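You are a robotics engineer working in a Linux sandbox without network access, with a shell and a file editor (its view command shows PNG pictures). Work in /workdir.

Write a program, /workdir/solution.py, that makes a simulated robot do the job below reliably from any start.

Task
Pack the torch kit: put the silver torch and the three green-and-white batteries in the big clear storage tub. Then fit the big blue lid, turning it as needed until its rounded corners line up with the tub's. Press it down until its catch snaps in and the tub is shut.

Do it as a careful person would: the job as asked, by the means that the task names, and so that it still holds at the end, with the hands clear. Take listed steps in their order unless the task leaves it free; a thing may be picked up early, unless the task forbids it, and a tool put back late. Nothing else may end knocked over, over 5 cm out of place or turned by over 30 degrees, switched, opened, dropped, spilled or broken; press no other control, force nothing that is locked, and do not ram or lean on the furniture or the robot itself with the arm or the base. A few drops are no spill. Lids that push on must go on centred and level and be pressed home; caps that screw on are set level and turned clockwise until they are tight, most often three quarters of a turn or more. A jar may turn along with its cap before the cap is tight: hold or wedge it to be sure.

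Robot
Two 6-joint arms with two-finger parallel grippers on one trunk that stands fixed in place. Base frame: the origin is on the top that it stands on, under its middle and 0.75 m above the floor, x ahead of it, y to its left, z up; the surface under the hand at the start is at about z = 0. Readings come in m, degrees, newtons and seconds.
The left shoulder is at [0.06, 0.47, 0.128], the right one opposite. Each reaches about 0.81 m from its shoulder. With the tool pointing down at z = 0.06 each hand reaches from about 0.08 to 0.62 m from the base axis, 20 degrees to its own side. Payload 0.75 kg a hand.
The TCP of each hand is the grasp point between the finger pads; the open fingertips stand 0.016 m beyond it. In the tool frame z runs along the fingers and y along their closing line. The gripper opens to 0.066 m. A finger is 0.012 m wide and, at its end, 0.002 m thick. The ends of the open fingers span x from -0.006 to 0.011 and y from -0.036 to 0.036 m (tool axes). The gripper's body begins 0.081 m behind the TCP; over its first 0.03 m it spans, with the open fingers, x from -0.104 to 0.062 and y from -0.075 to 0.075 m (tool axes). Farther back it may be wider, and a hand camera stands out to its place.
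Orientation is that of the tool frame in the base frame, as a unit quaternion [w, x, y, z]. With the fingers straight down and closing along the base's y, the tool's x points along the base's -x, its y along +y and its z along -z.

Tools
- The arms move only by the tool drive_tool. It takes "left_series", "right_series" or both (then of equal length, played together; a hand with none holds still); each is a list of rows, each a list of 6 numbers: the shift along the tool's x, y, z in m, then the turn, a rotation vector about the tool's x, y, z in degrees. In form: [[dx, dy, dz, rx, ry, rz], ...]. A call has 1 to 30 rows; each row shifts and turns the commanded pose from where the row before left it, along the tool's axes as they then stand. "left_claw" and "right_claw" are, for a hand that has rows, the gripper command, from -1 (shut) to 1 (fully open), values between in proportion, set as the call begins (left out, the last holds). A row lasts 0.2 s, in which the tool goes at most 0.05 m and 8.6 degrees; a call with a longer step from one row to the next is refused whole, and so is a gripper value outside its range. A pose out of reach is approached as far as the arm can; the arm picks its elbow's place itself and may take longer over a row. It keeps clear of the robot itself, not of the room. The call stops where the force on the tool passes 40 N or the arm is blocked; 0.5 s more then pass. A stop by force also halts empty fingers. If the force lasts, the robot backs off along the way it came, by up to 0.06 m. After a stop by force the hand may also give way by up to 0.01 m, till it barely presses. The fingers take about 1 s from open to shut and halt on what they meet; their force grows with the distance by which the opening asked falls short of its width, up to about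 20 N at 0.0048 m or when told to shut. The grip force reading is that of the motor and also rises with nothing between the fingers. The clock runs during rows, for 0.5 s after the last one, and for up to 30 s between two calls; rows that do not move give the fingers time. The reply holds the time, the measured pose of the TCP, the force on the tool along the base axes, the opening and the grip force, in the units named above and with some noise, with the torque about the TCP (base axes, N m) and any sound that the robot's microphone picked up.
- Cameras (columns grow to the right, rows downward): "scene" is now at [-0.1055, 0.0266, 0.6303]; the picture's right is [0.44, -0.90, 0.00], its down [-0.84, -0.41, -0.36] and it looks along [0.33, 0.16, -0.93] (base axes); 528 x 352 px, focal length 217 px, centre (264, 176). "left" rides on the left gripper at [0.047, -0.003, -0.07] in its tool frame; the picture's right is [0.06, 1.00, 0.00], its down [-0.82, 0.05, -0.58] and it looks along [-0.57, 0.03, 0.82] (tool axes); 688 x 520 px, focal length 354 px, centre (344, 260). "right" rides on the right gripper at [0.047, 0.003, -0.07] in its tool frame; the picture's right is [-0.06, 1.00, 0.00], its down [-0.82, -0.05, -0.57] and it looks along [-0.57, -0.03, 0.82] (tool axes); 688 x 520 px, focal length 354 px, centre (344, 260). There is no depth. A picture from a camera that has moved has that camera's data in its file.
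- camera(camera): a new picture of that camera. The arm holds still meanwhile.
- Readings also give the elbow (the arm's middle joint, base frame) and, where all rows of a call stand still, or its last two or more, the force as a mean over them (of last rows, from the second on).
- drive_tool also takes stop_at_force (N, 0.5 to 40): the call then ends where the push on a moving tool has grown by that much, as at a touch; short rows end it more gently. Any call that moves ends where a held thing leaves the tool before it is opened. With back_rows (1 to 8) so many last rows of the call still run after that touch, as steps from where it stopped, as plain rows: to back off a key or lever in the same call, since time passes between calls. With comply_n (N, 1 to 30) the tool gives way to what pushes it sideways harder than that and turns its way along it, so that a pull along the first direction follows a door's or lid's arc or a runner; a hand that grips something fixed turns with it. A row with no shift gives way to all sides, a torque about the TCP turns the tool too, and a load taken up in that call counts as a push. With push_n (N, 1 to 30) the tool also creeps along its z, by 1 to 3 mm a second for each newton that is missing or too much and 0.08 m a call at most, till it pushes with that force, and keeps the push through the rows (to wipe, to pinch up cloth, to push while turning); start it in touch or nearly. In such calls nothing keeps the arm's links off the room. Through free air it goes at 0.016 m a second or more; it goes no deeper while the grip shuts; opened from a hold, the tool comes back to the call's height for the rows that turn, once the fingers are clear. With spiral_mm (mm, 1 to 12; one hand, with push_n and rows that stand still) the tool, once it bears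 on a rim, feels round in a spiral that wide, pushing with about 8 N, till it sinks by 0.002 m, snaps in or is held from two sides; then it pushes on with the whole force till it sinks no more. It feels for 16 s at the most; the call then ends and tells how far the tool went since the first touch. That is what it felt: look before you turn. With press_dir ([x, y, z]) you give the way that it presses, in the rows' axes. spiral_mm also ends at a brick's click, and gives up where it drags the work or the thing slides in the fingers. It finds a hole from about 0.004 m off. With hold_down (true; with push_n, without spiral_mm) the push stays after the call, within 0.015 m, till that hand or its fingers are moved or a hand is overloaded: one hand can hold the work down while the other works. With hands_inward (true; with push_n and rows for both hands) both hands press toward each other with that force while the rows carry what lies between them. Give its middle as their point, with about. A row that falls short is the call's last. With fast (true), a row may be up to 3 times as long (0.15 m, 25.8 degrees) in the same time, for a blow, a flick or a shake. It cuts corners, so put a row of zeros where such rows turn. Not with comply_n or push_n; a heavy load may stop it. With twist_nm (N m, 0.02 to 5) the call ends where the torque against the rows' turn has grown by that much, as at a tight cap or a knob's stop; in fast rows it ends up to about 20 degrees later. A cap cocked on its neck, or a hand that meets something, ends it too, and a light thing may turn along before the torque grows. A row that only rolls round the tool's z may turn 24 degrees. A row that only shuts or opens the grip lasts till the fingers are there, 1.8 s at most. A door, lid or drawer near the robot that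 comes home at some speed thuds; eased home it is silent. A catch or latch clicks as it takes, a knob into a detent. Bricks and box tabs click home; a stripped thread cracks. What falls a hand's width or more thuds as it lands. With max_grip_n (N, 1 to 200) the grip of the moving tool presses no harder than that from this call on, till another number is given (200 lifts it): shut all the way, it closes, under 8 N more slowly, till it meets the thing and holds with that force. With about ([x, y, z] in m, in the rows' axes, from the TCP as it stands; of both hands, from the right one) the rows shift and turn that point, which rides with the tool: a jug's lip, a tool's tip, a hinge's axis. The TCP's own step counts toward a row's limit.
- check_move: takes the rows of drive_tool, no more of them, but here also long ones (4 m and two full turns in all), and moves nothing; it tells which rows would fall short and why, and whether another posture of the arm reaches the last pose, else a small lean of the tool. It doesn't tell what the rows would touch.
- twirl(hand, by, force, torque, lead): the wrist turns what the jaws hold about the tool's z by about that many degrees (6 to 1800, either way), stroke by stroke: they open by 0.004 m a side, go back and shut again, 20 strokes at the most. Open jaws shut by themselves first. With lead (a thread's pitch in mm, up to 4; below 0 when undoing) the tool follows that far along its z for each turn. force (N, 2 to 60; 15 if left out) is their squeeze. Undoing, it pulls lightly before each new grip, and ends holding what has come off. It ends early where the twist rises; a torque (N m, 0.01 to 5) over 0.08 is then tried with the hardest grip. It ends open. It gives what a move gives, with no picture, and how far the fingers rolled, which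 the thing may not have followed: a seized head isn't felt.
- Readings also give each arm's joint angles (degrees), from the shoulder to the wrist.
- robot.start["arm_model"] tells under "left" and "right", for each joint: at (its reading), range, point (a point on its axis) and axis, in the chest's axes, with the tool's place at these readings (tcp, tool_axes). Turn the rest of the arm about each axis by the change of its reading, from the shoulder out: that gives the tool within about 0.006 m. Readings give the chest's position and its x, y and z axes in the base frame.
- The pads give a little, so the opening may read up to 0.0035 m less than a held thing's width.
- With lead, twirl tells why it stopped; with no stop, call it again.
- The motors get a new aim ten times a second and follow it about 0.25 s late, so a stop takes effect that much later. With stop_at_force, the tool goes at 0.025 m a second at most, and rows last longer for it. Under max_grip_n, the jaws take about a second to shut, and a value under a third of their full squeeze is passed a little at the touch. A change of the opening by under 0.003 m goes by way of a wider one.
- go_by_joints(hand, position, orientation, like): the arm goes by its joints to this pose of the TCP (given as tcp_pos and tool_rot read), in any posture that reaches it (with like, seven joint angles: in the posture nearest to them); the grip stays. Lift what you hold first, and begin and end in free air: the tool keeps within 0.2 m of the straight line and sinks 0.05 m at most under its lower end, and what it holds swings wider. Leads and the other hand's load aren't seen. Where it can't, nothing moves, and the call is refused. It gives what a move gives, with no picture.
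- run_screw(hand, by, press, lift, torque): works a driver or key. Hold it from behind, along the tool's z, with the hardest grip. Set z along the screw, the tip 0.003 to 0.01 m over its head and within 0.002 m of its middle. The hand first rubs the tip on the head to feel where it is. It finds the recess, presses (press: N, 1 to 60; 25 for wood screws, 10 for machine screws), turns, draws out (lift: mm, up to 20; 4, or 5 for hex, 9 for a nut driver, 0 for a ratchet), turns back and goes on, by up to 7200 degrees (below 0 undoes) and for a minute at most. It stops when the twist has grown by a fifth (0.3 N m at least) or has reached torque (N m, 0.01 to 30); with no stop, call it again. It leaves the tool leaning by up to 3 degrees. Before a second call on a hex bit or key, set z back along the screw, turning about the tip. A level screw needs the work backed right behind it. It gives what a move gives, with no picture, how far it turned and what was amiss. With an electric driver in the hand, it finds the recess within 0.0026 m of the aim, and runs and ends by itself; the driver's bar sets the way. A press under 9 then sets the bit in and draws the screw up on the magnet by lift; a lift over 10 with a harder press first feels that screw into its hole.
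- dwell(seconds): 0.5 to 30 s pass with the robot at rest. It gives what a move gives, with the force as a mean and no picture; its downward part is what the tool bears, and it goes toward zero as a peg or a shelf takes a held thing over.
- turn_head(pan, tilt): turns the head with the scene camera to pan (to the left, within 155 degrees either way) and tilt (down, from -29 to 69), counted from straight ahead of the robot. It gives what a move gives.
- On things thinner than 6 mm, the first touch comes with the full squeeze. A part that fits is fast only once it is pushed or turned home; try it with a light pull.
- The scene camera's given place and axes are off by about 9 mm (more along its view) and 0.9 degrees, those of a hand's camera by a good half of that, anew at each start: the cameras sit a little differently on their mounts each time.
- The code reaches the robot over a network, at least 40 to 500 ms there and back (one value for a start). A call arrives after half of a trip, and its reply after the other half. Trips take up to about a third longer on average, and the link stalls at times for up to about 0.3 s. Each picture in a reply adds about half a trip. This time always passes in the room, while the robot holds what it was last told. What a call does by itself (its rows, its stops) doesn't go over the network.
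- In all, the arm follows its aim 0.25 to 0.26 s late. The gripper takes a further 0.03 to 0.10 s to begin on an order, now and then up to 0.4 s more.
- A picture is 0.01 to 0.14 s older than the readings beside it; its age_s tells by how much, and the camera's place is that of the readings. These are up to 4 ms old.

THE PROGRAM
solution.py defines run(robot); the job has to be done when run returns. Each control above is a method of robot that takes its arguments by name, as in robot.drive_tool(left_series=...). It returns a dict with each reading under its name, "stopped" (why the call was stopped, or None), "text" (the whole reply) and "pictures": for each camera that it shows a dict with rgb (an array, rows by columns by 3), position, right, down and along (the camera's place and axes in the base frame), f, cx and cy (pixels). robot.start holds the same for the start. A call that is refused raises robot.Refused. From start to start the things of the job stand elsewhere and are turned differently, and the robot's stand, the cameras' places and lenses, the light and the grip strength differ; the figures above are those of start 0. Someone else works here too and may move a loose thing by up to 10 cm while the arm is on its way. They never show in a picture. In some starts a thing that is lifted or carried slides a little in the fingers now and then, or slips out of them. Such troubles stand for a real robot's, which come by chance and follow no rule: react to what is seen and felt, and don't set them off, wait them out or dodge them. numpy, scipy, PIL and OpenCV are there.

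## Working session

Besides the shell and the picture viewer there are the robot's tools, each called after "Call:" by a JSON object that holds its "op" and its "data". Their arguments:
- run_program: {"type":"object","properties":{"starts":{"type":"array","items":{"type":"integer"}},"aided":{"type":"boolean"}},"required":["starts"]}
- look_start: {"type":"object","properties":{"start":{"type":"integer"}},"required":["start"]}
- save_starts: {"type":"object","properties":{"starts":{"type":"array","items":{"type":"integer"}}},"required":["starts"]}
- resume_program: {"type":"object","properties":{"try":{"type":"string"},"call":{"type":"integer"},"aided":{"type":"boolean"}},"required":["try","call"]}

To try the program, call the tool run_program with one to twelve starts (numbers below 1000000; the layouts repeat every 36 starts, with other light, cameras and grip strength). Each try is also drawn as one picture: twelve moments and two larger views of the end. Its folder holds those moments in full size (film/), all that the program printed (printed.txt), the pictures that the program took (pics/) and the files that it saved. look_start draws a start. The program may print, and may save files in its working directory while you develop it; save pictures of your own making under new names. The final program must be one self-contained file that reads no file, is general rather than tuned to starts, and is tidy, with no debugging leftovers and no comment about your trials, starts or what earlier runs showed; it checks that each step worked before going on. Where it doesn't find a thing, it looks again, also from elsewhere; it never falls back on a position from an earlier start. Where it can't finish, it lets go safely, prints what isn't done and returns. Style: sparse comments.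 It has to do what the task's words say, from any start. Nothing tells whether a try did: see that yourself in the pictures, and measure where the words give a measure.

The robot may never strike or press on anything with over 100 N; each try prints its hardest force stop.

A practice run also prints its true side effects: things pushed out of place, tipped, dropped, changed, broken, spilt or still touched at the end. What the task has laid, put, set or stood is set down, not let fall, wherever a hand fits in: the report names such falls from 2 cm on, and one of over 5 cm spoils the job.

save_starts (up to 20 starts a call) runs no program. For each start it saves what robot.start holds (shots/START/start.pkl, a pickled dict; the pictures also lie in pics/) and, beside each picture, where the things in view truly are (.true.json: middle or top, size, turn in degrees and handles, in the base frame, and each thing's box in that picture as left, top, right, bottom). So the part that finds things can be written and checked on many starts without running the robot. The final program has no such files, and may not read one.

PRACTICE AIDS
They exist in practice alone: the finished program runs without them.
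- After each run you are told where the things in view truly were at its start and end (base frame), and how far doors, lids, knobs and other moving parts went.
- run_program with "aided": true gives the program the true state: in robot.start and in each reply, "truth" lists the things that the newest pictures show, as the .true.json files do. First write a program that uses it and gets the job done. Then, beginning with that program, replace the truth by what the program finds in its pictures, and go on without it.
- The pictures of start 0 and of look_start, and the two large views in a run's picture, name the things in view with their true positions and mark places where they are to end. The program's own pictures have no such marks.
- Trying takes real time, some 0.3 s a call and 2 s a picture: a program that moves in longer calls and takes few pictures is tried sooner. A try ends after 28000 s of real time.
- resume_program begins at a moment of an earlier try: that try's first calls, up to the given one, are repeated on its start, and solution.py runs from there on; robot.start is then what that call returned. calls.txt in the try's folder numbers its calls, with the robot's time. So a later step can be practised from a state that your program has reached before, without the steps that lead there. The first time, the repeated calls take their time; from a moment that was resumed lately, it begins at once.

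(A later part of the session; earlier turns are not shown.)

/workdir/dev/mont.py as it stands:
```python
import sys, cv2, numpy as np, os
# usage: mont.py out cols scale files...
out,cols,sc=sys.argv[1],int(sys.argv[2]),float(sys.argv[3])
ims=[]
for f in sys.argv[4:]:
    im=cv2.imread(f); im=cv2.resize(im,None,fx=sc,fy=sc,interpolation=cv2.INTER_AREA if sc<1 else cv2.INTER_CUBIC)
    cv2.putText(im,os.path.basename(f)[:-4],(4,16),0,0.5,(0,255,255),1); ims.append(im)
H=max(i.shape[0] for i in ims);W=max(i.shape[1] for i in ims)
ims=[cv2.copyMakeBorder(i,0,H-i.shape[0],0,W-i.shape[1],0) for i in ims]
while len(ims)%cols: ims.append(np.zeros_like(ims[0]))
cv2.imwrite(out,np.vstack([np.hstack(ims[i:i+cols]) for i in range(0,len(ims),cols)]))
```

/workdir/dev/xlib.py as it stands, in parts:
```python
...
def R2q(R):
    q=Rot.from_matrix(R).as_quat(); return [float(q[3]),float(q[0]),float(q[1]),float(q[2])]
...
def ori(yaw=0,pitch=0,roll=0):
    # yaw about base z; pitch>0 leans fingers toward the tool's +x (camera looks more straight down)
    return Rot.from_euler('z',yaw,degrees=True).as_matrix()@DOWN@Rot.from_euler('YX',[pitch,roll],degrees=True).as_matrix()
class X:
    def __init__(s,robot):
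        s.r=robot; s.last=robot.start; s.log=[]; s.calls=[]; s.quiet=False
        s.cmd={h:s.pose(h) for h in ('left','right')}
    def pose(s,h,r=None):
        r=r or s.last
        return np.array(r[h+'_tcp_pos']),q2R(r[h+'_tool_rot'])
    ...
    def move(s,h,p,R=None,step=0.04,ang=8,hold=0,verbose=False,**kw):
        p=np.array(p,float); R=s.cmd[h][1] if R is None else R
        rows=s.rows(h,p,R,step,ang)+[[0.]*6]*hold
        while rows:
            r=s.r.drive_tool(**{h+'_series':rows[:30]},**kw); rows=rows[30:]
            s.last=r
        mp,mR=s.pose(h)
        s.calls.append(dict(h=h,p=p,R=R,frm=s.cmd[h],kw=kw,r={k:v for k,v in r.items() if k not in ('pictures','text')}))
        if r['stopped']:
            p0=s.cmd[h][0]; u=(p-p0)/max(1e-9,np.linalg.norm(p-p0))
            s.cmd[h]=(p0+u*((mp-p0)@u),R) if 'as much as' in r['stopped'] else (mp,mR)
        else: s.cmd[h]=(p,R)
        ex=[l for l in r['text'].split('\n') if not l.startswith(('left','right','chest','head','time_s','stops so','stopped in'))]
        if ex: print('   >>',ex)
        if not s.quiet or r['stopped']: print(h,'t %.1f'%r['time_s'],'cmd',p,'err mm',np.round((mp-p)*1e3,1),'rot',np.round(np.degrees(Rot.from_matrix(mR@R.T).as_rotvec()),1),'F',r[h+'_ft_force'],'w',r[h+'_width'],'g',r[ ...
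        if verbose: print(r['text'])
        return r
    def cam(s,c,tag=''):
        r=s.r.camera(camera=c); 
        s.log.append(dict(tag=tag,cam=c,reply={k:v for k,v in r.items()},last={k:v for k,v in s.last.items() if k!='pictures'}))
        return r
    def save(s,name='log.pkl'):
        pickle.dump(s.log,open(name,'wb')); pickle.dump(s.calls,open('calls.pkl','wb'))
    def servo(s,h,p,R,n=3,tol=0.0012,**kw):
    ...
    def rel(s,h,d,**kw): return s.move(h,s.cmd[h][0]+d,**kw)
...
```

```bash
cd /workdir; R=$(ls -d runs/* | tail -1); echo $R; head -32 $R/printed.txt | cut -c1-170; python3 dev/mont.py dev/m.png 3 0.8 $(ls $R/pics/*left.png | grep -v 000_ | sed -n '1p;2p;4p;5p;6p;7p')
```

```text
runs/009_start2
left t 3.4 cmd [0.26 0.27 0.2 ] err mm [1.8 0.6 4.8] rot [-0.2 -0.5  0.1] F [1.9, -0.7, 7.4] w 0.0659 g 0.0 
right t 5.6 cmd [ 0.29   -0.3444  0.085 ] err mm [ 2.6 -2.   8. ] rot [-0.3 -0.8  0.2] F [0.8, -0.3, 7.6] w 0.0349 g 0.0 
right t 6.6 cmd [ 0.29   -0.3444  0.045 ] err mm [ 1.1 -0.9  9.2] rot [-0.3 -0.7  0.1] F [2.0, -0.4, 6.7] w 0.0349 g 0.1 
right t 10.8 cmd [ 0.29   -0.3444  0.005 ] err mm [ 2.8  0.6 16.5] rot [-0.2 -0.8  0.1] F [2.4, -0.1, 2.5] w 0.0348 g 0.1 : the force on the tool changed by as mu
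right t 12.7 cmd [ 0.29   -0.3444  0.0215] err mm [ 1.1 -0.5 -0.1] rot [-0.4 -0.3  0.2] F [0.8, -0.1, -1.1] w 0.0218 g 0.1 
right t 15.1 cmd [ 0.29   -0.3444  0.0115] err mm [3.6 0.3 8.7] rot [ 0.  -0.8  0. ] F [-4.8, -1.7, 0.5] w 0.0219 g 0.0  the force on the tool changed by as muc
right t 17.4 cmd [ 0.29   -0.3444  0.0202] err mm [3.7 0.3 0.2] rot [ 0.  -0.8  0.1] F [-4.1, -0.9, 0.1] w 0.0169 g 22.9 
   grip lid [0.293, -0.222, 0.007] -91.0 0 [0.0, 0.014] tub [([0.29, 0.069], -90.0)] tcp [ 0.2937 -0.3441  0.0204] w 0.0169
right t 20.9 cmd [ 0.29   -0.3444  0.1802] err mm [  1.1  -0.  -32.4] rot [-0.4  0.2 -0.1] F [1.1, 0.9, 6.7] w 0.0 g 18.3 : the held thing left the tool; the comm
   up lid [0.293, -0.227, 0.007] -93.0 0 [0.0, 0.014] tub [([0.29, 0.069], -90.0)] tcp [ 0.2911 -0.3444  0.1478] w 0.0
right t 25.3 cmd [ 0.2881 -0.0484  0.1478] err mm [-0.2 -2.5 -5.1] rot [-0.5  0.5  0.1] F [-9.1, -15.5, -5.2] w 0.0 g 17.7 
   over lid [0.293, -0.227, 0.007] -93.0 0 [0.0, 0.014] tub [([0.29, 0.069], -90.0)] tcp [ 0.2879 -0.0509  0.1427] w 0.0
right t 35.2 cmd [0.2758 0.2471 0.2758] err mm [   6.7 -172.7  -84.1] rot [-0.6 -0.  -2.1] F [-5.2, -12.6, -2.3] w 0.0 g 18.5 
   down lid [0.293, -0.227, 0.007] -93.0 0 [0.0, 0.014] tub [([0.29, 0.069], -90.0)] tcp [0.2825 0.0744 0.1917] w 0.0
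right t 39.3 cmd [0.248  0.5415 0.3938] err mm [  33.1 -466.7 -201. ] rot [-0.5 -0.  -5.1] F [-3.3, -9.2, -1.2] w 0.0 g 18.7 
   down lid [0.293, -0.227, 0.007] -93.0 0 [0.0, 0.014] tub [([0.29, 0.069], -90.0)] tcp [0.2811 0.0748 0.1928] w 0.0
right t 43.6 cmd [0.2048 0.8341 0.5068] err mm [  75.1 -757.8 -314.2] rot [-0.5  0.1 -7.9] F [-1.8, -4.8, 1.4] w 0.0 g 18.7 
   down lid [0.293, -0.227, 0.007] -93.0 0 [0.0, 0.014] tub [([0.29, 0.069], -90.0)] tcp [0.2799 0.0763 0.1926] w 0.0
right t 46.0 cmd [0.2048 0.8341 0.5018] err mm [  75.5 -756.4 -338.8] rot [-2.1  0.8 -8.2] F [14.4, 30.9, 7.3] w 0.0 g 18.1 
   down lid [0.293, -0.227, 0.007] -93.0 0 [0.0, 0.014] tub [([0.29, 0.069], -90.0)] tcp [0.2803 0.0777 0.163 ] w 0.0
right t 48.0 cmd [0.2048 0.8341 0.4968] err mm [  74.1 -757.5 -338.5] rot [-2.1  0.7 -8.2] F [11.0, 23.6, 4.2] w 0.0 g 18.1 
   down lid [0.293, -0.227, 0.007] -93.0 0 [0.0, 0.014] tub [([0.29, 0.069], -90.0)] tcp [0.2789 0.0766 0.1583] w 0.0
right t 50.1 cmd [0.2048 0.8341 0.4918] err mm [  74.  -756.4 -338. ] rot [-2.1  0.7 -8.2] F [15.8, 34.2, 7.3] w 0.0 g 18.7 
   down lid [0.293, -0.227, 0.007] -93.0 0 [0.0, 0.014] tub [([0.29, 0.069], -90.0)] tcp [0.2788 0.0777 0.1538] w 0.0
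right t 54.1 cmd [0.2048 0.8341 0.4918] err mm [  73.4 -757.3 -332.7] rot [-2.   0.6 -8. ] F [-4.0, -8.5, -7.2] w 0.036 g 0.0 
right t 55.5 cmd [0.2048 0.8341 0.5518] err mm [  73.5 -757.9 -354.3] rot [ 0.  -0.3 -7.8] F [-0.9, -3.4, 1.7] w 0.036 g 0.1 
   released lid [0.293, -0.227, 0.007] -93.0 0 [0.0, 0.014] tub [([0.29, 0.069], -90.0)] tcp [0.2783 0.0762 0.1975] w 0.036
right t 60.3 cmd [0.28 0.06 0.17] err mm [ -15.4 -359.2 -148.6] rot [ 4.7 -0.7 -3.5] F [-5.3, -5.1, 2.4] w 0.0001 g 0.4 : the force on the tool passed its limit
right t 61.9 cmd [ 0.2646 -0.2992  0.0014] err mm [ 1.3  3.5 20.2] rot [ 0.7 -0.7  0.3] F [-4.2, -4.7, 5.7] w 0.0 g 1.1  the force on the tool passed its limit 
right t 63.6 cmd [ 0.2659 -0.2957 -0.0184] err mm [ 0.9  0.9 40.1] rot [ 0.2 -0.2 -0. ] F [-2.1, -1.4, -1.4] w 0.0 g 0.1  the force on the tool changed by as muc
   touch lid [0.298, -0.324, 0.007] -89.0 0 [0.0, 0.014] tub [([0.266, -0.061], -86.0)] tcp [ 0.2668 -0.2948  0.0217] w 0.0
right t 65.6 cmd [ 0.2659 -0.2957  0.0167] err mm [1.3 1.4 5.1] rot [ 0.3 -0.4  0.3] F [-0.8, 0.6, 10.0] w 0.0001 g 0.2 
```

View /workdir/dev/m.png

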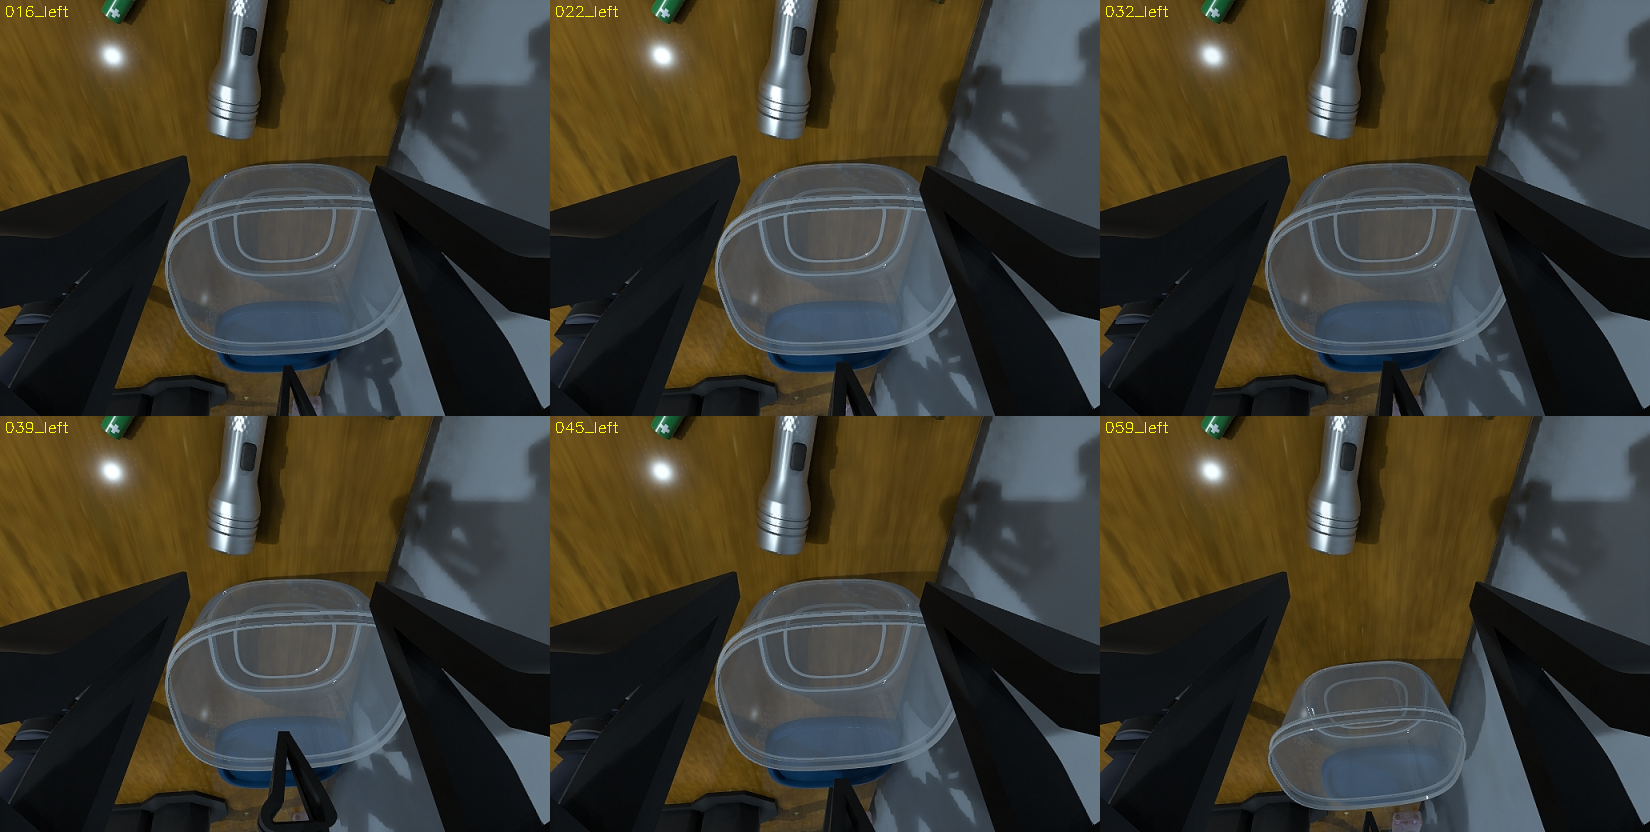

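```bash
cd /workdir; cat > dev/e7.py <<'E'
def run(robot):
    x=X(robot)
    h='right'
    def lid(tag=None):
        t=[t for t in x.last['truth'] if t['name']=='blue tub lid'][0]
        mp,mR=x.pose(h)
        if tag: print('   %-6s'%tag,t['centre'],t['yaw'],'tilt',t['tilt'],t['foot_top_z'],'tcp',mp,'w',x.last[h+'_width'],'g',x.last[h+'_gripper_force'])
        return t
    x.quiet=True; x.mute=True
    for roll,pitch,push in TR:
        print('=== roll',roll,'pitch',pitch,'push',push)
        t=lid(); c=np.array(t['centre']); yaw=(t['yaw']+45)%90-45
        R=ori(yaw,0,roll)@Rot.from_euler('y',pitch,degrees=True).as_matrix()
        off=-R[:,2]*0.014; off[2]=0
        g=np.array([c[0],c[1],0.05])+off-ori(yaw)[:,1]*0.120
        r=robot.go_by_joints(hand=h,position=list(g+[0,0,0.03]),orientation=R2q(R)); x.last=r; x.cmd[h]=(g+[0,0,0.03],R)
        x.move(h,g,R,right_claw=0.05)
        x.rel(h,[0,0,-0.05],step=0.002,stop_at_force=11)
        x.rel(h,[0,0,0],hold=3,right_claw=-0.33)
        x.rel(h,[0,0,-0.014],step=0.001,stop_at_force=11)
        lid('touch')
        x.rel(h,[0,0,-push],hold=6,right_claw=-1)
        lid('grip')
        if PICS: x.cam(h)
        ok=True
        for dz in (0.02,0.02,0.02,0.03):
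            r=x.rel(h,[0,0,dz],step=0.005); lid('up')
            if r[h+'_width']<0.005: ok=False; break
        if ok:
            if PICS: x.cam(h)
            x.rel(h,[0,0,0.04],step=0.04); r=x.rel(h,[0,0,-0.04],step=0.04); lid('shake')
            x.rel(h,[0,0,-0.05],step=0.01)
            x.rel(h,[0,0,-0.05],step=0.002,stop_at_force=11)
        x.rel(h,[0,0,0.002],hold=5,right_claw=0)
        x.rel(h,[0,0,0.04],step=0.01)
    x.save()
PICS=True
TR=[(0,0,0),(0,0,0.004),(8,0,0.002),(-7,0,0.004),(-14,0,0.004),(-22,0,0.004),(0,35,0.002),(0,-35,0.002),(-8,-35,0.002)]
E
python3 - <<'E'
s=open('/workdir/dev/xlib.py').read()
s=s.replace("if not s.quiet or r['stopped']: print(","if not s.mute and (not s.quiet or r['stopped']): print(").replace("s.quiet=False\n        s.cmd=","s.quiet=False; s.mute=False\n        s.cmd=")
open('/workdir/dev/xlib.py','w').write(s)
E
grep -c "s.mute=False" dev/xlib.py; cat dev/xlib.py dev/e7.py > solution.py
```

```text
1
```

Call:
{"op": "run_program", "data": {"starts": [2], "aided": true}}

```text
start 2: the program ran to its end; ended at 198 s after 106 calls; force stops 8, the hardest at 47 N; side effects: none; picture: runs/010_start2/film.png
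truly, at the start (base frame, m): torch middle [0.25, 0.295, 0.022], turned -103.0 degrees; clear storage tub middle [0.29, 0.069, 0.054], turned -90.0 degrees; battery middle [0.167, 0.317, 0.007], turned -136.0 degrees; battery middle [0.37, 0.333, 0.007], turned -126.0 degrees; battery middle [0.196, 0.455, 0.007], turned -127.0 degrees; surface spray bottle trigger middle [0.294, 0.57, 0.18], turned to -0.0 degrees (shut 0.0, open 20.0); eraser middle [0.34, 0.449, 0.006], turned -90.0 degrees; surface spray bottle middle [0.325, 0.57, 0.112], turned 0.0 degrees; pink battery box lid middle [0.37, -0.609, 0.028], turned to -0.0 degrees (shut 0.0, open 110.0); battery middle [0.345, -0.588, 0.011], turned -90.0 degrees; battery middle [0.396, -0.598, 0.011], turned -89.0 degrees; pink battery box middle [0.37, -0.609, 0.011], turned -90.0 degrees; battery middle [0.369, -0.635, 0.011], turned -93.0 degrees; blue tub lid middle [0.29, -0.221, 0.007], turned -90.0 degrees
truly, at the end (base frame, m): torch middle [0.25, 0.295, 0.022], turned -103.0 degrees; clear storage tub middle [0.29, 0.069, 0.054], turned -90.0 degrees; battery middle [0.167, 0.317, 0.007], turned -136.0 degrees; battery middle [0.37, 0.333, 0.007], turned -126.0 degrees; battery middle [0.196, 0.455, 0.007], turned -127.0 degrees; blue tub lid middle [0.297, -0.203, 0.007], turned -88.0 degrees; surface spray bottle trigger middle [0.294, 0.57, 0.18], turned to -0.0 degrees (shut 0.0, open 20.0); battery middle [0.396, -0.598, 0.011], turned -89.0 degrees; pink battery box lid middle [0.37, -0.609, 0.028], turned to -0.0 degrees (shut 0.0, open 110.0); pink battery box middle [0.37, -0.609, 0.011], turned -90.0 degrees; battery middle [0.369, -0.635, 0.011], turned -93.0 degrees; eraser middle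 [0.34, 0.449, 0.006], turned -90.0 degrees; surface spray bottle middle [0.325, 0.57, 0.112], turned 0.0 degrees
truly, parts that move: surface spray bottle trigger turns from 0 (shut) to 20 (open) degrees: -0 at the start, -0 to -0 on the way, -0 at the end; pink battery box lid turns from 0 (shut) to 110 (open) degrees: -0 at the start, -0 to -0 on the way, -0 at the end
.0 tilt 0 [0.0, 0.014] tcp [ 0.3372 -0.3714  0.2337] w 0.0219 g 0.0
   grip   [0.29, -0.221, 0.007] -90.0 tilt 0 [0.0, 0.014] tcp [ 0.3378 -0.3717  0.2334] w 0.0001 g 17.7
   up     [0.29, -0.221, 0.007] -90.0 tilt 0 [0.0, 0.014] tcp [ 0.3338 -0.3702  0.2452] w 0.0001 g 17.6
=== roll -22 pitch 0 push 0.004
   touch  [0.29, -0.221, 0.007] -90.0 tilt 0 [0.0, 0.014] tcp [ 0.3323 -0.3551  0.2054] w 0.0218 g 0.1
   grip   [0.29, -0.221, 0.007] -90.0 tilt 0 [0.0, 0.014] tcp [ 0.3326 -0.3564  0.205 ] w 0.0002 g 18.2
   up     [0.29, -0.221, 0.007] -90.0 tilt 0 [0.0, 0.014] tcp [ 0.3291 -0.3522  0.2165] w 0.0002 g 18.3
=== roll 0 pitch 35 push 0.002
   touch  [0.29, -0.221, 0.007] -90.0 tilt 0 [0.0, 0.014] tcp [ 0.3274 -0.3435  0.2336] w 0.0221 g 0.1
   grip   [0.29, -0.221, 0.007] -90.0 tilt 0 [0.0, 0.014] tcp [ 0.3273 -0.3436  0.2305] w 0.0 g 17.9
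   up     [0.29, -0.221, 0.007] -90.0 tilt 0 [0.0, 0.014] tcp [ 0.326  -0.3437  0.2454] w 0.0 g 17.4
=== roll 0 pitch -35 push 0.002
   touch  [0.293, -0.216, 0.007] -90.0 tilt 0 [0.0, 0.014] tcp [ 0.286  -0.338   0.0217] w 0.0228 g 1.1
   grip   [0.293, -0.214, 0.007] -90.0 tilt 0 [0.0, 0.014] tcp [ 0.2863 -0.3386  0.0219] w 0.0155 g 23.1
   up     [0.289, -0.219, 0.012] -90.0 tilt 2 [0.0, 0.023] tcp [ 0.2815 -0.3425  0.0308] w 0.0151 g 22.9
   up     [0.291, -0.221, 0.023] -90.0 tilt 7 [-0.001, 0.046] tcp [ 0.2816 -0.3435  0.0523] w 0.0153 g 23.2
   up     [0.293, -0.221, 0.04] -91.0 tilt 9 [0.012, 0.067] tcp [ 0.2818 -0.3433  0.0728] w 0.0154 g 22.4
   up     [0.295, -0.221, 0.065] -92.0 tilt 10 [0.033, 0.097] tcp [ 0.281  -0.3424  0.1025] w 0.0146 g 22.6
   shake  [0.296, -0.217, 0.079] -91.0 tilt 9 [0.048, 0.11] tcp [ 0.2829 -0.3395  0.1136] w 0.0146 g 23.7
=== roll -8 pitch -35 push 0.002
   touch  [0.298, -0.207, 0.007] -90.0 tilt 0 [0.0, 0.014] tcp [ 0.2927 -0.3326  0.0213] w 0.0218 g 0.0
   grip   [0.297, -0.205, 0.007] -90.0 tilt 0 [0.0, 0.014] tcp [ 0.2916 -0.3317  0.0213] w 0.0165 g 22.9
   up     [0.293, -0.21, 0.018] -90.0 tilt 0 [0.01, 0.026] tcp [ 0.2864 -0.3368  0.0324] w 0.0161 g 23.3
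   up     [0.295, -0.21, 0.037] -90.0 tilt 1 [0.028, 0.046] tcp [ 0.2874 -0.3356  0.0512] w 0.0161 g 22.7
   up     [0.297, -0.21, 0.058] -91.0 tilt 1 [0.048, 0.068] tcp [ 0.2873 -0.336   0.072 ] w 0.0161 g 22.9
   up     [0.298, -0.211, 0.085] -90.0 tilt 1 [0.075, 0.096] tcp [ 0.287  -0.3358  0.1004] w 0.0161 g 22.7
   shake  [0.298, -0.208, 0.1] -88.0 tilt 3 [0.087, 0.114] tcp [ 0.2905 -0.3337  0.1147] w 0.0162 g 22.4
```

```bash
cd /workdir; R=$(ls -d runs/* | tail -1); echo $R; head -50 $R/printed.txt | cut -c1-150
```

```text
runs/010_start2
=== roll 0 pitch 0 push 0
   touch  [0.29, -0.221, 0.007] -90.0 tilt 0 [0.0, 0.014] tcp [ 0.3204 -0.441   0.2541] w 0.0219 g 0.1
   grip   [0.29, -0.221, 0.007] -90.0 tilt 0 [0.0, 0.014] tcp [ 0.3202 -0.4409  0.2546] w 0.0 g 17.9
   up     [0.29, -0.221, 0.007] -90.0 tilt 0 [0.0, 0.014] tcp [ 0.3191 -0.4409  0.2737] w 0.0 g 18.2
=== roll 0 pitch 0 push 0.004
   touch  [0.29, -0.221, 0.007] -90.0 tilt 0 [0.0, 0.014] tcp [ 0.3243 -0.4318  0.2693] w 0.0219 g 0.0
   grip   [0.29, -0.221, 0.007] -90.0 tilt 0 [0.0, 0.014] tcp [ 0.3243 -0.4317  0.2691] w 0.0005 g 18.5
   up     [0.29, -0.221, 0.007] -90.0 tilt 0 [0.0, 0.014] tcp [ 0.321  -0.4324  0.2848] w 0.0005 g 18.5
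=== roll 8 pitch 0 push 0.002
   touch  [0.29, -0.221, 0.007] -90.0 tilt 0 [0.0, 0.014] tcp [ 0.3348 -0.4009  0.2571] w 0.0218 g 0.2
   grip   [0.29, -0.221, 0.007] -90.0 tilt 0 [0.0, 0.014] tcp [ 0.3348 -0.4013  0.2573] w 0.0001 g 17.9
   up     [0.29, -0.221, 0.007] -90.0 tilt 0 [0.0, 0.014] tcp [ 0.3317 -0.404   0.2732] w 0.0001 g 18.2
=== roll -7 pitch 0 push 0.004
   touch  [0.29, -0.221, 0.007] -90.0 tilt 0 [0.0, 0.014] tcp [ 0.3369 -0.3917  0.2489] w 0.022 g 0.1
   grip   [0.29, -0.221, 0.007] -90.0 tilt 0 [0.0, 0.014] tcp [ 0.3376 -0.3921  0.2482] w 0.0002 g 18.3
   up     [0.29, -0.221, 0.007] -90.0 tilt 0 [0.0, 0.014] tcp [ 0.3343 -0.3928  0.2609] w 0.0002 g 17.4
=== roll -14 pitch 0 push 0.004
   touch  [0.29, -0.221, 0.007] -90.0 tilt 0 [0.0, 0.014] tcp [ 0.3372 -0.3714  0.2337] w 0.0219 g 0.0
   grip   [0.29, -0.221, 0.007] -90.0 tilt 0 [0.0, 0.014] tcp [ 0.3378 -0.3717  0.2334] w 0.0001 g 17.7
   up     [0.29, -0.221, 0.007] -90.0 tilt 0 [0.0, 0.014] tcp [ 0.3338 -0.3702  0.2452] w 0.0001 g 17.6
=== roll -22 pitch 0 push 0.004
   touch  [0.29, -0.221, 0.007] -90.0 tilt 0 [0.0, 0.014] tcp [ 0.3323 -0.3551  0.2054] w 0.0218 g 0.1
   grip   [0.29, -0.221, 0.007] -90.0 tilt 0 [0.0, 0.014] tcp [ 0.3326 -0.3564  0.205 ] w 0.0002 g 18.2
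   up     [0.29, -0.221, 0.007] -90.0 tilt 0 [0.0, 0.014] tcp [ 0.3291 -0.3522  0.2165] w 0.0002 g 18.3
=== roll 0 pitch 35 push 0.002
   touch  [0.29, -0.221, 0.007] -90.0 tilt 0 [0.0, 0.014] tcp [ 0.3274 -0.3435  0.2336] w 0.0221 g 0.1
   grip   [0.29, -0.221, 0.007] -90.0 tilt 0 [0.0, 0.014] tcp [ 0.3273 -0.3436  0.2305] w 0.0 g 17.9
   up     [0.29, -0.221, 0.007] -90.0 tilt 0 [0.0, 0.014] tcp [ 0.326  -0.3437  0.2454] w 0.0 g 17.4
=== roll 0 pitch -35 push 0.002
   touch  [0.293, -0.216, 0.007] -90.0 tilt 0 [0.0, 0.014] tcp [ 0.286  -0.338   0.0217] w 0.0228 g 1.1
   grip   [0.293, -0.214, 0.007] -90.0 tilt 0 [0.0, 0.014] tcp [ 0.2863 -0.3386  0.0219] w 0.0155 g 23.1
   up     [0.289, -0.219, 0.012] -90.0 tilt 2 [0.0, 0.023] tcp [ 0.2815 -0.3425  0.0308] w 0.0151 g 22.9
   up     [0.291, -0.221, 0.023] -90.0 tilt 7 [-0.001, 0.046] tcp [ 0.2816 -0.3435  0.0523] w 0.0153 g 23.2
   up     [0.293, -0.221, 0.04] -91.0 tilt 9 [0.012, 0.067] tcp [ 0.2818 -0.3433  0.0728] w 0.0154 g 22.4
   up     [0.295, -0.221, 0.065] -92.0 tilt 10 [0.033, 0.097] tcp [ 0.281  -0.3424  0.1025] w 0.0146 g 22.6
   shake  [0.296, -0.217, 0.079] -91.0 tilt 9 [0.048, 0.11] tcp [ 0.2829 -0.3395  0.1136] w 0.0146 g 23.7
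=== roll -8 pitch -35 push 0.002
   touch  [0.298, -0.207, 0.007] -90.0 tilt 0 [0.0, 0.014] tcp [ 0.2927 -0.3326  0.0213] w 0.0218 g 0.0
   grip   [0.297, -0.205, 0.007] -90.0 tilt 0 [0.0, 0.014] tcp [ 0.2916 -0.3317  0.0213] w 0.0165 g 22.9
   up     [0.293, -0.21, 0.018] -90.0 tilt 0 [0.01, 0.026] tcp [ 0.2864 -0.3368  0.0324] w 0.0161 g 23.3
   up     [0.295, -0.21, 0.037] -90.0 tilt 1 [0.028, 0.046] tcp [ 0.2874 -0.3356  0.0512] w 0.0161 g 22.7
   up     [0.297, -0.21, 0.058] -91.0 tilt 1 [0.048, 0.068] tcp [ 0.2873 -0.336   0.072 ] w 0.0161 g 22.9
   up     [0.298, -0.211, 0.085] -90.0 tilt 1 [0.075, 0.096] tcp [ 0.287  -0.3358  0.1004] w 0.0161 g 22.7
   shake  [0.298, -0.208, 0.1] -88.0 tilt 3 [0.087, 0.114] tcp [ 0.2905 -0.3337  0.1147] w 0.0162 g 22.4
```

```bash
cd /workdir; python3 - <<'E'
s=open('dev/e7.py').read()
s=s.replace("r=robot.go_by_joints(hand=h,position=list(g+[0,0,0.03]),orientation=R2q(R)); x.last=r; x.cmd[h]=(g+[0,0,0.03],R)","x.cmd[h]=x.pose(h); x.move(h,g+[0,0,0.03],R); x.servo(h,g+[0,0,0.02],R,n=1)").replace("x.move(h,g,R,right_claw=0.05)","x.quiet=True; x.rel(h,[0,0,-0.02],right_claw=0.05)")
s=s.replace("for dz in (0.02,0.02,0.02,0.03)","for dz in (0.03,0.03,0.03)")
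s=s[:s.index('PICS=True')]+"""PICS=False
TR=[(0,0,0),(0,0,0.003),(8,0,0.002),(-7,0,0.003),(-14,0,0.003),(-22,0,0.003),(0,35,0.002),(-8,35,0.002),(-8,-20,0.002),(-8,-35,0.002),(-14,-35,0.002),(-8,-50,0.002)]
"""
open('dev/e7.py','w').write(s)
E
cat dev/xlib.py dev/e7.py > solution.py
```

```text
(no output)
```

Call:
{"op": "run_program", "data": {"starts": [1], "aided": true}}

```text
start 1: the program ran to its end; ended at 304 s after 157 calls; force stops 0; side effects: none; picture: runs/011_start1/film.png
truly, at the start (base frame, m): torch middle [0.231, 0.256, 0.022], turned -16.0 degrees; clear storage tub middle [0.191, 0.07, 0.054], turned -90.0 degrees; battery middle [0.047, 0.389, 0.007], turned 8.0 degrees; battery middle [0.309, 0.468, 0.007], turned -41.0 degrees; battery middle [0.184, 0.393, 0.007], turned 54.0 degrees; blue tub lid middle [0.191, -0.22, 0.007], turned -90.0 degrees; eraser middle [0.241, 0.45, 0.006], turned -90.0 degrees
truly, at the end (base frame, m): torch middle [0.231, 0.256, 0.022], turned -16.0 degrees; clear storage tub middle [0.191, 0.07, 0.054], turned -90.0 degrees; battery middle [0.047, 0.389, 0.007], turned 8.0 degrees; battery middle [0.309, 0.468, 0.007], turned -41.0 degrees; battery middle [0.184, 0.393, 0.007], turned 54.0 degrees; blue tub lid middle [0.193, -0.241, 0.007], turned -94.0 degrees; battery middle [0.345, -0.538, 0.011], turned -90.0 degrees; pink battery box lid middle [0.37, -0.559, 0.028], turned to -0.0 degrees (shut 0.0, open 110.0); pink battery box middle [0.37, -0.559, 0.011], turned -90.0 degrees; battery middle [0.396, -0.548, 0.011], turned -89.0 degrees; battery middle [0.369, -0.585, 0.011], turned -93.0 degrees; eraser middle [0.241, 0.45, 0.006], turned -90.0 degrees
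truly, parts that move: pink battery box lid turns from 0 (shut) to 110 (open) degrees: -0 at the start, -0 to -0 on the way, -0 at the end
0.189, -0.242, 0.073] -95.0 tilt 12 [0.036, 0.109] tcp [ 0.1901 -0.3577  0.1097] w 0.0145 g 28.8
=== roll -8 pitch 35 push 0.002
servo right [ 0.1905 -0.3619  0.07  ] [0.9 0.1 0.2] [ 0.4 -0.6 -0. ]
   touch  [0.19, -0.241, 0.007] -94.0 tilt 0 [0.0, 0.014] tcp [ 0.1919 -0.3606  0.0167] w 0.0219 g 0.3
   grip   [0.19, -0.241, 0.007] -94.0 tilt 0 [0.0, 0.015] tcp [ 0.1917 -0.3605  0.0174] w 0.0155 g 29.0
   up     [0.186, -0.243, 0.027] -94.0 tilt 2 [0.015, 0.038] tcp [ 0.1875 -0.3626  0.0402] w 0.0155 g 29.3
   up     [0.186, -0.243, 0.056] -94.0 tilt 2 [0.044, 0.068] tcp [ 0.1867 -0.3629  0.0699] w 0.0155 g 29.0
   up     [0.187, -0.243, 0.086] -95.0 tilt 2 [0.073, 0.098] tcp [ 0.188  -0.3627  0.0994] w 0.0155 g 28.5
   shake  [0.191, -0.242, 0.094] -95.0 tilt 2 [0.082, 0.107] tcp [ 0.1909 -0.3616  0.1079] w 0.0155 g 28.9
=== roll -8 pitch -20 push 0.002
servo right [ 0.1797 -0.3622  0.07  ] [1.6 0.  0.7] [ 0.3 -0.7 -0.1]
   touch  [0.193, -0.241, 0.007] -94.0 tilt 0 [0.0, 0.014] tcp [ 0.1808 -0.3614  0.0656] w 0.0226 g 0.0
   grip   [0.193, -0.241, 0.007] -94.0 tilt 0 [0.0, 0.014] tcp [ 0.1815 -0.3615  0.0653] w 0.0002 g 22.4
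   up     [0.193, -0.241, 0.007] -94.0 tilt 0 [0.0, 0.014] tcp [ 0.1784 -0.365   0.0883] w 0.0002 g 22.5
=== roll -8 pitch -35 push 0.002
servo right [ 0.1765 -0.3617  0.07  ] [ 1.5  2.7 21.7] [1.4 1.5 0.3]
   touch  [0.193, -0.241, 0.007] -94.0 tilt 0 [0.0, 0.014] tcp [ 0.1786 -0.3598  0.0903] w 0.0222 g 0.1
   grip   [0.193, -0.241, 0.007] -94.0 tilt 0 [0.0, 0.014] tcp [ 0.1783 -0.3595  0.0909] w 0.0001 g 22.8
   up     [0.193, -0.241, 0.007] -94.0 tilt 0 [0.0, 0.014] tcp [ 0.1796 -0.3629  0.1155] w 0.0001 g 22.3
=== roll -14 pitch -35 push 0.002
servo right [ 0.1764 -0.3629  0.07  ] [ 1.6  2.  36.1] [-0.5  0.3  0.1]
   touch  [0.193, -0.241, 0.007] -94.0 tilt 0 [0.0, 0.014] tcp [ 0.1776 -0.3615  0.1043] w 0.022 g 0.1
   grip   [0.193, -0.241, 0.007] -94.0 tilt 0 [0.0, 0.014] tcp [ 0.1784 -0.3622  0.1037] w 0.0002 g 22.7
   up     [0.193, -0.241, 0.007] -94.0 tilt 0 [0.0, 0.014] tcp [ 0.178  -0.3616  0.1301] w 0.0002 g 22.5
=== roll -8 pitch -50 push 0.002
servo right [ 0.1738 -0.3612  0.07  ] [ 1.3  1.5 48.1] [3.2 5.3 0.8]
   touch  [0.193, -0.241, 0.007] -94.0 tilt 0 [0.0, 0.014] tcp [ 0.1755 -0.3597  0.1164] w 0.0217 g 0.1
   grip   [0.193, -0.241, 0.007] -94.0 tilt 0 [0.0, 0.014] tcp [ 0.1747 -0.3593  0.1164] w 0.0002 g 22.8
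   up     [0.193, -0.241, 0.007] -94.0 tilt 0 [0.0, 0.014] tcp [ 0.1807 -0.3639  0.1414] w 0.0002 g 23.4
```

```bash
cd /workdir; R=$(ls -d runs/* | tail -1); echo $R; grep -v -E "servo|touch" $R/printed.txt | head -52 | cut -c1-130
```

```text
runs/011_start1
=== roll 0 pitch 0 push 0
   grip   [0.191, -0.224, 0.007] -91.0 tilt 0 [0.0, 0.014] tcp [ 0.1899 -0.3417  0.0203] w 0.0162 g 28.9
   up     [0.187, -0.228, 0.019] -91.0 tilt 6 [0.0, 0.039] tcp [ 0.1861 -0.3453  0.0448] w 0.0155 g 29.3
   up     [0.187, -0.23, 0.038] -91.0 tilt 10 [0.008, 0.069] tcp [ 0.1858 -0.3455  0.074 ] w 0.0153 g 29.1
   up     [0.188, -0.23, 0.068] -91.0 tilt 10 [0.038, 0.098] tcp [ 0.1866 -0.3454  0.104 ] w 0.0153 g 28.9
   shake  [0.192, -0.227, 0.079] -91.0 tilt 10 [0.049, 0.11] tcp [ 0.1895 -0.343   0.1135] w 0.0153 g 29.5
=== roll 0 pitch 0 push 0.003
   grip   [0.192, -0.225, 0.007] -91.0 tilt 0 [0.0, 0.014] tcp [ 0.1903 -0.3432  0.0201] w 0.0158 g 29.2
   up     [0.188, -0.23, 0.018] -92.0 tilt 5 [0.0, 0.036] tcp [ 0.1853 -0.3473  0.0422] w 0.0152 g 29.4
   up     [0.189, -0.232, 0.036] -92.0 tilt 10 [0.006, 0.066] tcp [ 0.1854 -0.3476  0.0718] w 0.0153 g 29.0
   up     [0.189, -0.232, 0.066] -92.0 tilt 10 [0.036, 0.096] tcp [ 0.1857 -0.3473  0.1019] w 0.0153 g 28.9
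   shake  [0.192, -0.229, 0.074] -92.0 tilt 10 [0.041, 0.106] tcp [ 0.1883 -0.3448  0.11  ] w 0.0152 g 29.2
=== roll 8 pitch 0 push 0.002
   grip   [0.193, -0.228, 0.007] -92.0 tilt 0 [0.0, 0.014] tcp [ 0.1898 -0.3435  0.0214] w 0.0159 g 29.1
   up     [0.19, -0.234, 0.018] -93.0 tilt 5 [0.0, 0.037] tcp [ 0.1856 -0.3482  0.0438] w 0.0146 g 29.3
   up     [0.191, -0.237, 0.007] -93.0 tilt 0 [0.0, 0.014] tcp [ 0.1861 -0.3483  0.0748] w 0.0002 g 21.2
=== roll -7 pitch 0 push 0.003
   grip   [0.191, -0.236, 0.007] -93.0 tilt 0 [0.0, 0.014] tcp [ 0.1853 -0.3568  0.0304] w 0.0 g 22.6
   up     [0.19, -0.237, 0.007] -93.0 tilt 0 [0.0, 0.014] tcp [ 0.1799 -0.3602  0.0528] w 0.0 g 22.7
=== roll -14 pitch 0 push 0.003
   grip   [0.19, -0.237, 0.007] -93.0 tilt 0 [0.0, 0.014] tcp [ 0.1854 -0.3584  0.0492] w 0.0 g 22.6
   up     [0.19, -0.237, 0.007] -93.0 tilt 0 [0.0, 0.014] tcp [ 0.1803 -0.3609  0.073 ] w 0.0 g 22.4
=== roll -22 pitch 0 push 0.003
   grip   [0.19, -0.237, 0.007] -93.0 tilt 0 [0.0, 0.014] tcp [ 0.1832 -0.361   0.0607] w 0.0 g 22.3
   up     [0.19, -0.237, 0.007] -93.0 tilt 0 [0.0, 0.014] tcp [ 0.1793 -0.3623  0.084 ] w 0.0 g 22.4
=== roll 0 pitch 35 push 0.002
   grip   [0.189, -0.24, 0.007] -93.0 tilt 0 [0.0, 0.014] tcp [ 0.1926 -0.3574  0.0183] w 0.0154 g 28.8
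   up     [0.184, -0.243, 0.019] -94.0 tilt 5 [0.0, 0.038] tcp [ 0.1865 -0.3602  0.042 ] w 0.0147 g 28.6
   up     [0.184, -0.245, 0.034] -94.0 tilt 12 [0.0, 0.068] tcp [ 0.1863 -0.3598  0.0715] w 0.0145 g 28.7
   up     [0.184, -0.244, 0.064] -94.0 tilt 12 [0.03, 0.098] tcp [ 0.1871 -0.3591  0.1019] w 0.0145 g 29.0
   shake  [0.189, -0.242, 0.073] -95.0 tilt 12 [0.036, 0.109] tcp [ 0.1901 -0.3577  0.1097] w 0.0145 g 28.8
=== roll -8 pitch 35 push 0.002
   grip   [0.19, -0.241, 0.007] -94.0 tilt 0 [0.0, 0.015] tcp [ 0.1917 -0.3605  0.0174] w 0.0155 g 29.0
   up     [0.186, -0.243, 0.027] -94.0 tilt 2 [0.015, 0.038] tcp [ 0.1875 -0.3626  0.0402] w 0.0155 g 29.3
   up     [0.186, -0.243, 0.056] -94.0 tilt 2 [0.044, 0.068] tcp [ 0.1867 -0.3629  0.0699] w 0.0155 g 29.0
   up     [0.187, -0.243, 0.086] -95.0 tilt 2 [0.073, 0.098] tcp [ 0.188  -0.3627  0.0994] w 0.0155 g 28.5
   shake  [0.191, -0.242, 0.094] -95.0 tilt 2 [0.082, 0.107] tcp [ 0.1909 -0.3616  0.1079] w 0.0155 g 28.9
=== roll -8 pitch -20 push 0.002
   grip   [0.193, -0.241, 0.007] -94.0 tilt 0 [0.0, 0.014] tcp [ 0.1815 -0.3615  0.0653] w 0.0002 g 22.4
   up     [0.193, -0.241, 0.007] -94.0 tilt 0 [0.0, 0.014] tcp [ 0.1784 -0.365   0.0883] w 0.0002 g 22.5
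=== roll -8 pitch -35 push 0.002
   grip   [0.193, -0.241, 0.007] -94.0 tilt 0 [0.0, 0.014] tcp [ 0.1783 -0.3595  0.0909] w 0.0001 g 22.8
   up     [0.193, -0.241, 0.007] -94.0 tilt 0 [0.0, 0.014] tcp [ 0.1796 -0.3629  0.1155] w 0.0001 g 22.3
=== roll -14 pitch -35 push 0.002
   grip   [0.193, -0.241, 0.007] -94.0 tilt 0 [0.0, 0.014] tcp [ 0.1784 -0.3622  0.1037] w 0.0002 g 22.7
   up     [0.193, -0.241, 0.007] -94.0 tilt 0 [0.0, 0.014] tcp [ 0.178  -0.3616  0.1301] w 0.0002 g 22.5
=== roll -8 pitch -50 push 0.002
   grip   [0.193, -0.241, 0.007] -94.0 tilt 0 [0.0, 0.014] tcp [ 0.1747 -0.3593  0.1164] w 0.0002 g 22.8
   up     [0.193, -0.241, 0.007] -94.0 tilt 0 [0.0, 0.014] tcp [ 0.1807 -0.3639  0.1414] w 0.0002 g 23.4
```

```bash
cd /workdir; cat > dev/e6.py <<'E'
def run(robot):
    x=X(robot)
    h='right'
    def tr(tag=''):
        r=x.last
        t=[t for t in r['truth'] if t['name']=='blue tub lid'][0]
        u=[t for t in r['truth'] if t['name']=='clear storage tub']
        mp,mR=x.pose(h)
        print('  ',tag,'lid',t['centre'],t['yaw'],t['tilt'],t['foot_top_z'],'tub',[(a['centre'][:2],a['yaw']) for a in u],'tcp',mp,'w',x.last[h+'_width'],'F',r[h+'_ft_force'])
        return t
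    x.mute=True
    c=np.array([0.29,-0.221,0]); tub=np.array([0.29,0.069,0])
    x.move('left',[0.26,0.30,0.22],ori(-90,-12))
    R=ori(0,0,-9)@Rot.from_euler('y',-35,degrees=True).as_matrix()
    off=-R[:,2]*0.014; off[2]=0
    g=np.array([c[0],c[1]-0.120,0.05])+off
    x.move(h,g+[0,0,0.04],R,right_claw=0.05)
    x.move(h,g,R)
    x.rel(h,[0,0,-0.05],step=0.002,stop_at_force=11)
    x.rel(h,[0,0,0],hold=3,right_claw=-0.33)
    x.rel(h,[0,0,-0.014],step=0.001,stop_at_force=11)
    x.rel(h,[0,0,-0.002],hold=6,right_claw=-1)
    tr('grip')
    x.rel(h,[0,0,0.16],step=0.008)
    t=tr('up')
    if x.last['right_width']<0.005: return
    x.rel(h,[tub[0]-t['centre'][0],tub[1]-t['centre'][1],0],step=0.015)
    t=tr('over'); x.cam('left'); x.cam('scene'); x.cam(h)
    for z in (0.14,0.13,0.125):
        dy=(-90-t['yaw']+45)%90-45
        Rz=Rot.from_euler('z',dy,degrees=True).as_matrix()
        c=np.array(t['centre']); p,R=x.cmd[h]
        x.move(h,np.array([tub[0],tub[1],z])+Rz@(p-c),Rz@R,step=0.005,hold=3)
        t=tr('down')
    x.cam('left'); x.cam('scene'); x.cam(h)
    for i in range(5):
        x.rel(h,[0,0,-0.004],step=0.002); tr('down')
    x.cam('left'); x.cam(h)
    x.rel(h,[0,0,0],hold=5,right_claw=0.0); tr('open')
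    x.rel(h,[0,0,0.06],step=0.01)
    tr('released'); x.cam('left'); x.cam('scene')
    x.move(h,[0.28,0.06,0.17],ori(0,0,-15),right_claw=-0.9)
    x.rel(h,[0,0,-0.02],step=0.005)
    x.rel(h,[0,0,-0.05],step=0.002,stop_at_force=12)
    tr('touch')
    for i in range(10):
        r=x.rel(h,[0,0,-0.005],step=0.002)
        tr('press')
        if r['stopped']: break
    x.rel(h,[0,0,0.08])
    tr('end'); x.cam('left'); x.cam('scene')
    x.save()
E
cat dev/xlib.py dev/e6.py > solution.py
```

```text
(no output)
```

Call:
{"op": "run_program", "data": {"starts": [2], "aided": true}}

```text
start 2: the program ran to its end; ended at 76 s after 45 calls; force stops 0; side effects: none; picture: runs/012_start2/film.png
truly, at the start (base frame, m): torch middle [0.25, 0.295, 0.022], turned -103.0 degrees; clear storage tub middle [0.29, 0.069, 0.054], turned -90.0 degrees; battery middle [0.167, 0.317, 0.007], turned -136.0 degrees; battery middle [0.37, 0.333, 0.007], turned -126.0 degrees; battery middle [0.196, 0.455, 0.007], turned -127.0 degrees; surface spray bottle trigger middle [0.294, 0.57, 0.18], turned to -0.0 degrees (shut 0.0, open 20.0); eraser middle [0.34, 0.449, 0.006], turned -90.0 degrees; surface spray bottle middle [0.325, 0.57, 0.112], turned 0.0 degrees; pink battery box lid middle [0.37, -0.609, 0.028], turned to -0.0 degrees (shut 0.0, open 110.0); battery middle [0.345, -0.588, 0.011], turned -90.0 degrees; battery middle [0.396, -0.598, 0.011], turned -89.0 degrees; pink battery box middle [0.37, -0.609, 0.011], turned -90.0 degrees; battery middle [0.369, -0.635, 0.011], turned -93.0 degrees; blue tub lid middle [0.29, -0.221, 0.007], turned -90.0 degrees
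truly, at the end (base frame, m): torch middle [0.25, 0.295, 0.022], turned -103.0 degrees; clear storage tub middle [0.292, 0.076, 0.054], turned -90.0 degrees; battery middle [0.167, 0.317, 0.007], turned -136.0 degrees; battery middle [0.37, 0.333, 0.007], turned -126.0 degrees; battery middle [0.196, 0.455, 0.007], turned -127.0 degrees; blue tub lid middle [0.292, 0.076, 0.107], turned -88.0 degrees; eraser middle [0.34, 0.449, 0.006], turned -90.0 degrees; surface spray bottle trigger middle [0.294, 0.57, 0.18], turned to -0.0 degrees (shut 0.0, open 20.0); surface spray bottle middle [0.325, 0.57, 0.112], turned 0.0 degrees
truly, parts that move: surface spray bottle trigger turns from 0 (shut) to 20 (open) degrees: -0 at the start, -0 to -0 on the way, -0 at the end; pink battery box lid turns from 0 (shut) to 110 (open) degrees: -0 at the start, -0 to -0 on the way, -0 at the end
p [ 0.2864 -0.0598  0.1286] w 0.016 F [0.4, 2.6, 6.8]
   down lid [0.292, 0.068, 0.112] -90.0 1 [0.101, 0.124] tub [([0.29, 0.069], -90.0)] tcp [ 0.2866 -0.0593  0.1235] w 0.0162 F [0.2, 3.2, 6.2]
   down lid [0.292, 0.069, 0.11] -89.0 2 [0.098, 0.122] tub [([0.29, 0.069], -90.0)] tcp [ 0.287  -0.0583  0.12  ] w 0.0162 F [2.2, 5.8, 8.7]
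   down lid [0.292, 0.07, 0.111] -89.0 2 [0.098, 0.124] tub [([0.29, 0.069], -90.0)] tcp [ 0.2876 -0.0576  0.1201] w 0.0162 F [-0.1, 1.7, 9.7]
   open lid [0.291, 0.075, 0.109] -88.0 1 [0.098, 0.119] tub [([0.29, 0.072], -90.0)] tcp [ 0.2879 -0.0585  0.1179] w 0.0329 F [-0.5, 2.1, 8.6]
   >> ['heard: snap']
   released lid [0.29, 0.072, 0.107] -89.0 0 [0.1, 0.114] tub [([0.291, 0.072], -90.0)] tcp [ 0.286  -0.0621  0.1532] w 0.0333 F [1.1, -1.0, -9.2]
   touch lid [0.291, 0.073, 0.107] -89.0 0 [0.1, 0.114] tub [([0.291, 0.074], -90.0)] tcp [0.2838 0.0616 0.1257] w 0.0024 F [-9.4, -19.5, -7.0]
   press lid [0.291, 0.073, 0.107] -89.0 0 [0.1, 0.114] tub [([0.291, 0.074], -90.0)] tcp [0.2834 0.0608 0.126 ] w 0.0024 F [-6.3, -17.4, -1.3]
   press lid [0.291, 0.073, 0.107] -89.0 0 [0.1, 0.114] tub [([0.291, 0.074], -90.0)] tcp [0.2843 0.063  0.125 ] w 0.0024 F [2.5, 5.5, 6.5]
   press lid [0.291, 0.075, 0.107] -89.0 0 [0.1, 0.114] tub [([0.291, 0.075], -90.0)] tcp [0.2846 0.064  0.124 ] w 0.0026 F [8.1, 15.3, 17.2]
   press lid [0.291, 0.075, 0.107] -89.0 0 [0.1, 0.114] tub [([0.292, 0.075], -90.0)] tcp [0.2847 0.0643 0.1239] w 0.0025 F [7.5, 15.2, 18.4]
   press lid [0.292, 0.075, 0.107] -89.0 0 [0.1, 0.114] tub [([0.292, 0.076], -90.0)] tcp [0.2848 0.0645 0.1239] w 0.0025 F [5.4, 13.9, 20.4]
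   press lid [0.292, 0.076, 0.107] -89.0 0 [0.1, 0.114] tub [([0.292, 0.077], -90.0)] tcp [0.2854 0.0659 0.124 ] w 0.0025 F [5.1, 11.9, 23.7]
   press lid [0.293, 0.078, 0.107] -89.0 0 [0.1, 0.114] tub [([0.293, 0.078], -90.0)] tcp [0.2859 0.0671 0.1241] w 0.0026 F [5.3, 11.8, 26.3]
   press lid [0.293, 0.079, 0.107] -89.0 0 [0.1, 0.114] tub [([0.293, 0.079], -90.0)] tcp [0.2862 0.0675 0.1238] w 0.0024 F [6.8, 12.3, 29.2]
   press lid [0.294, 0.08, 0.107] -89.0 0 [0.1, 0.114] tub [([0.294, 0.081], -90.0)] tcp [0.2868 0.0691 0.1238] w 0.0024 F [5.5, 13.4, 33.6]
   press lid [0.294, 0.082, 0.107] -89.0 0 [0.1, 0.114] tub [([0.294, 0.082], -90.0)] tcp [0.2871 0.0707 0.1239] w 0.0023 F [6.1, 13.8, 35.7]
   end lid [0.292, 0.076, 0.107] -88.0 0 [0.1, 0.114] tub [([0.292, 0.076], -90.0)] tcp [0.2841 0.0602 0.1562] w 0.0026 F [-9.2, -22.7, -6.7]
```

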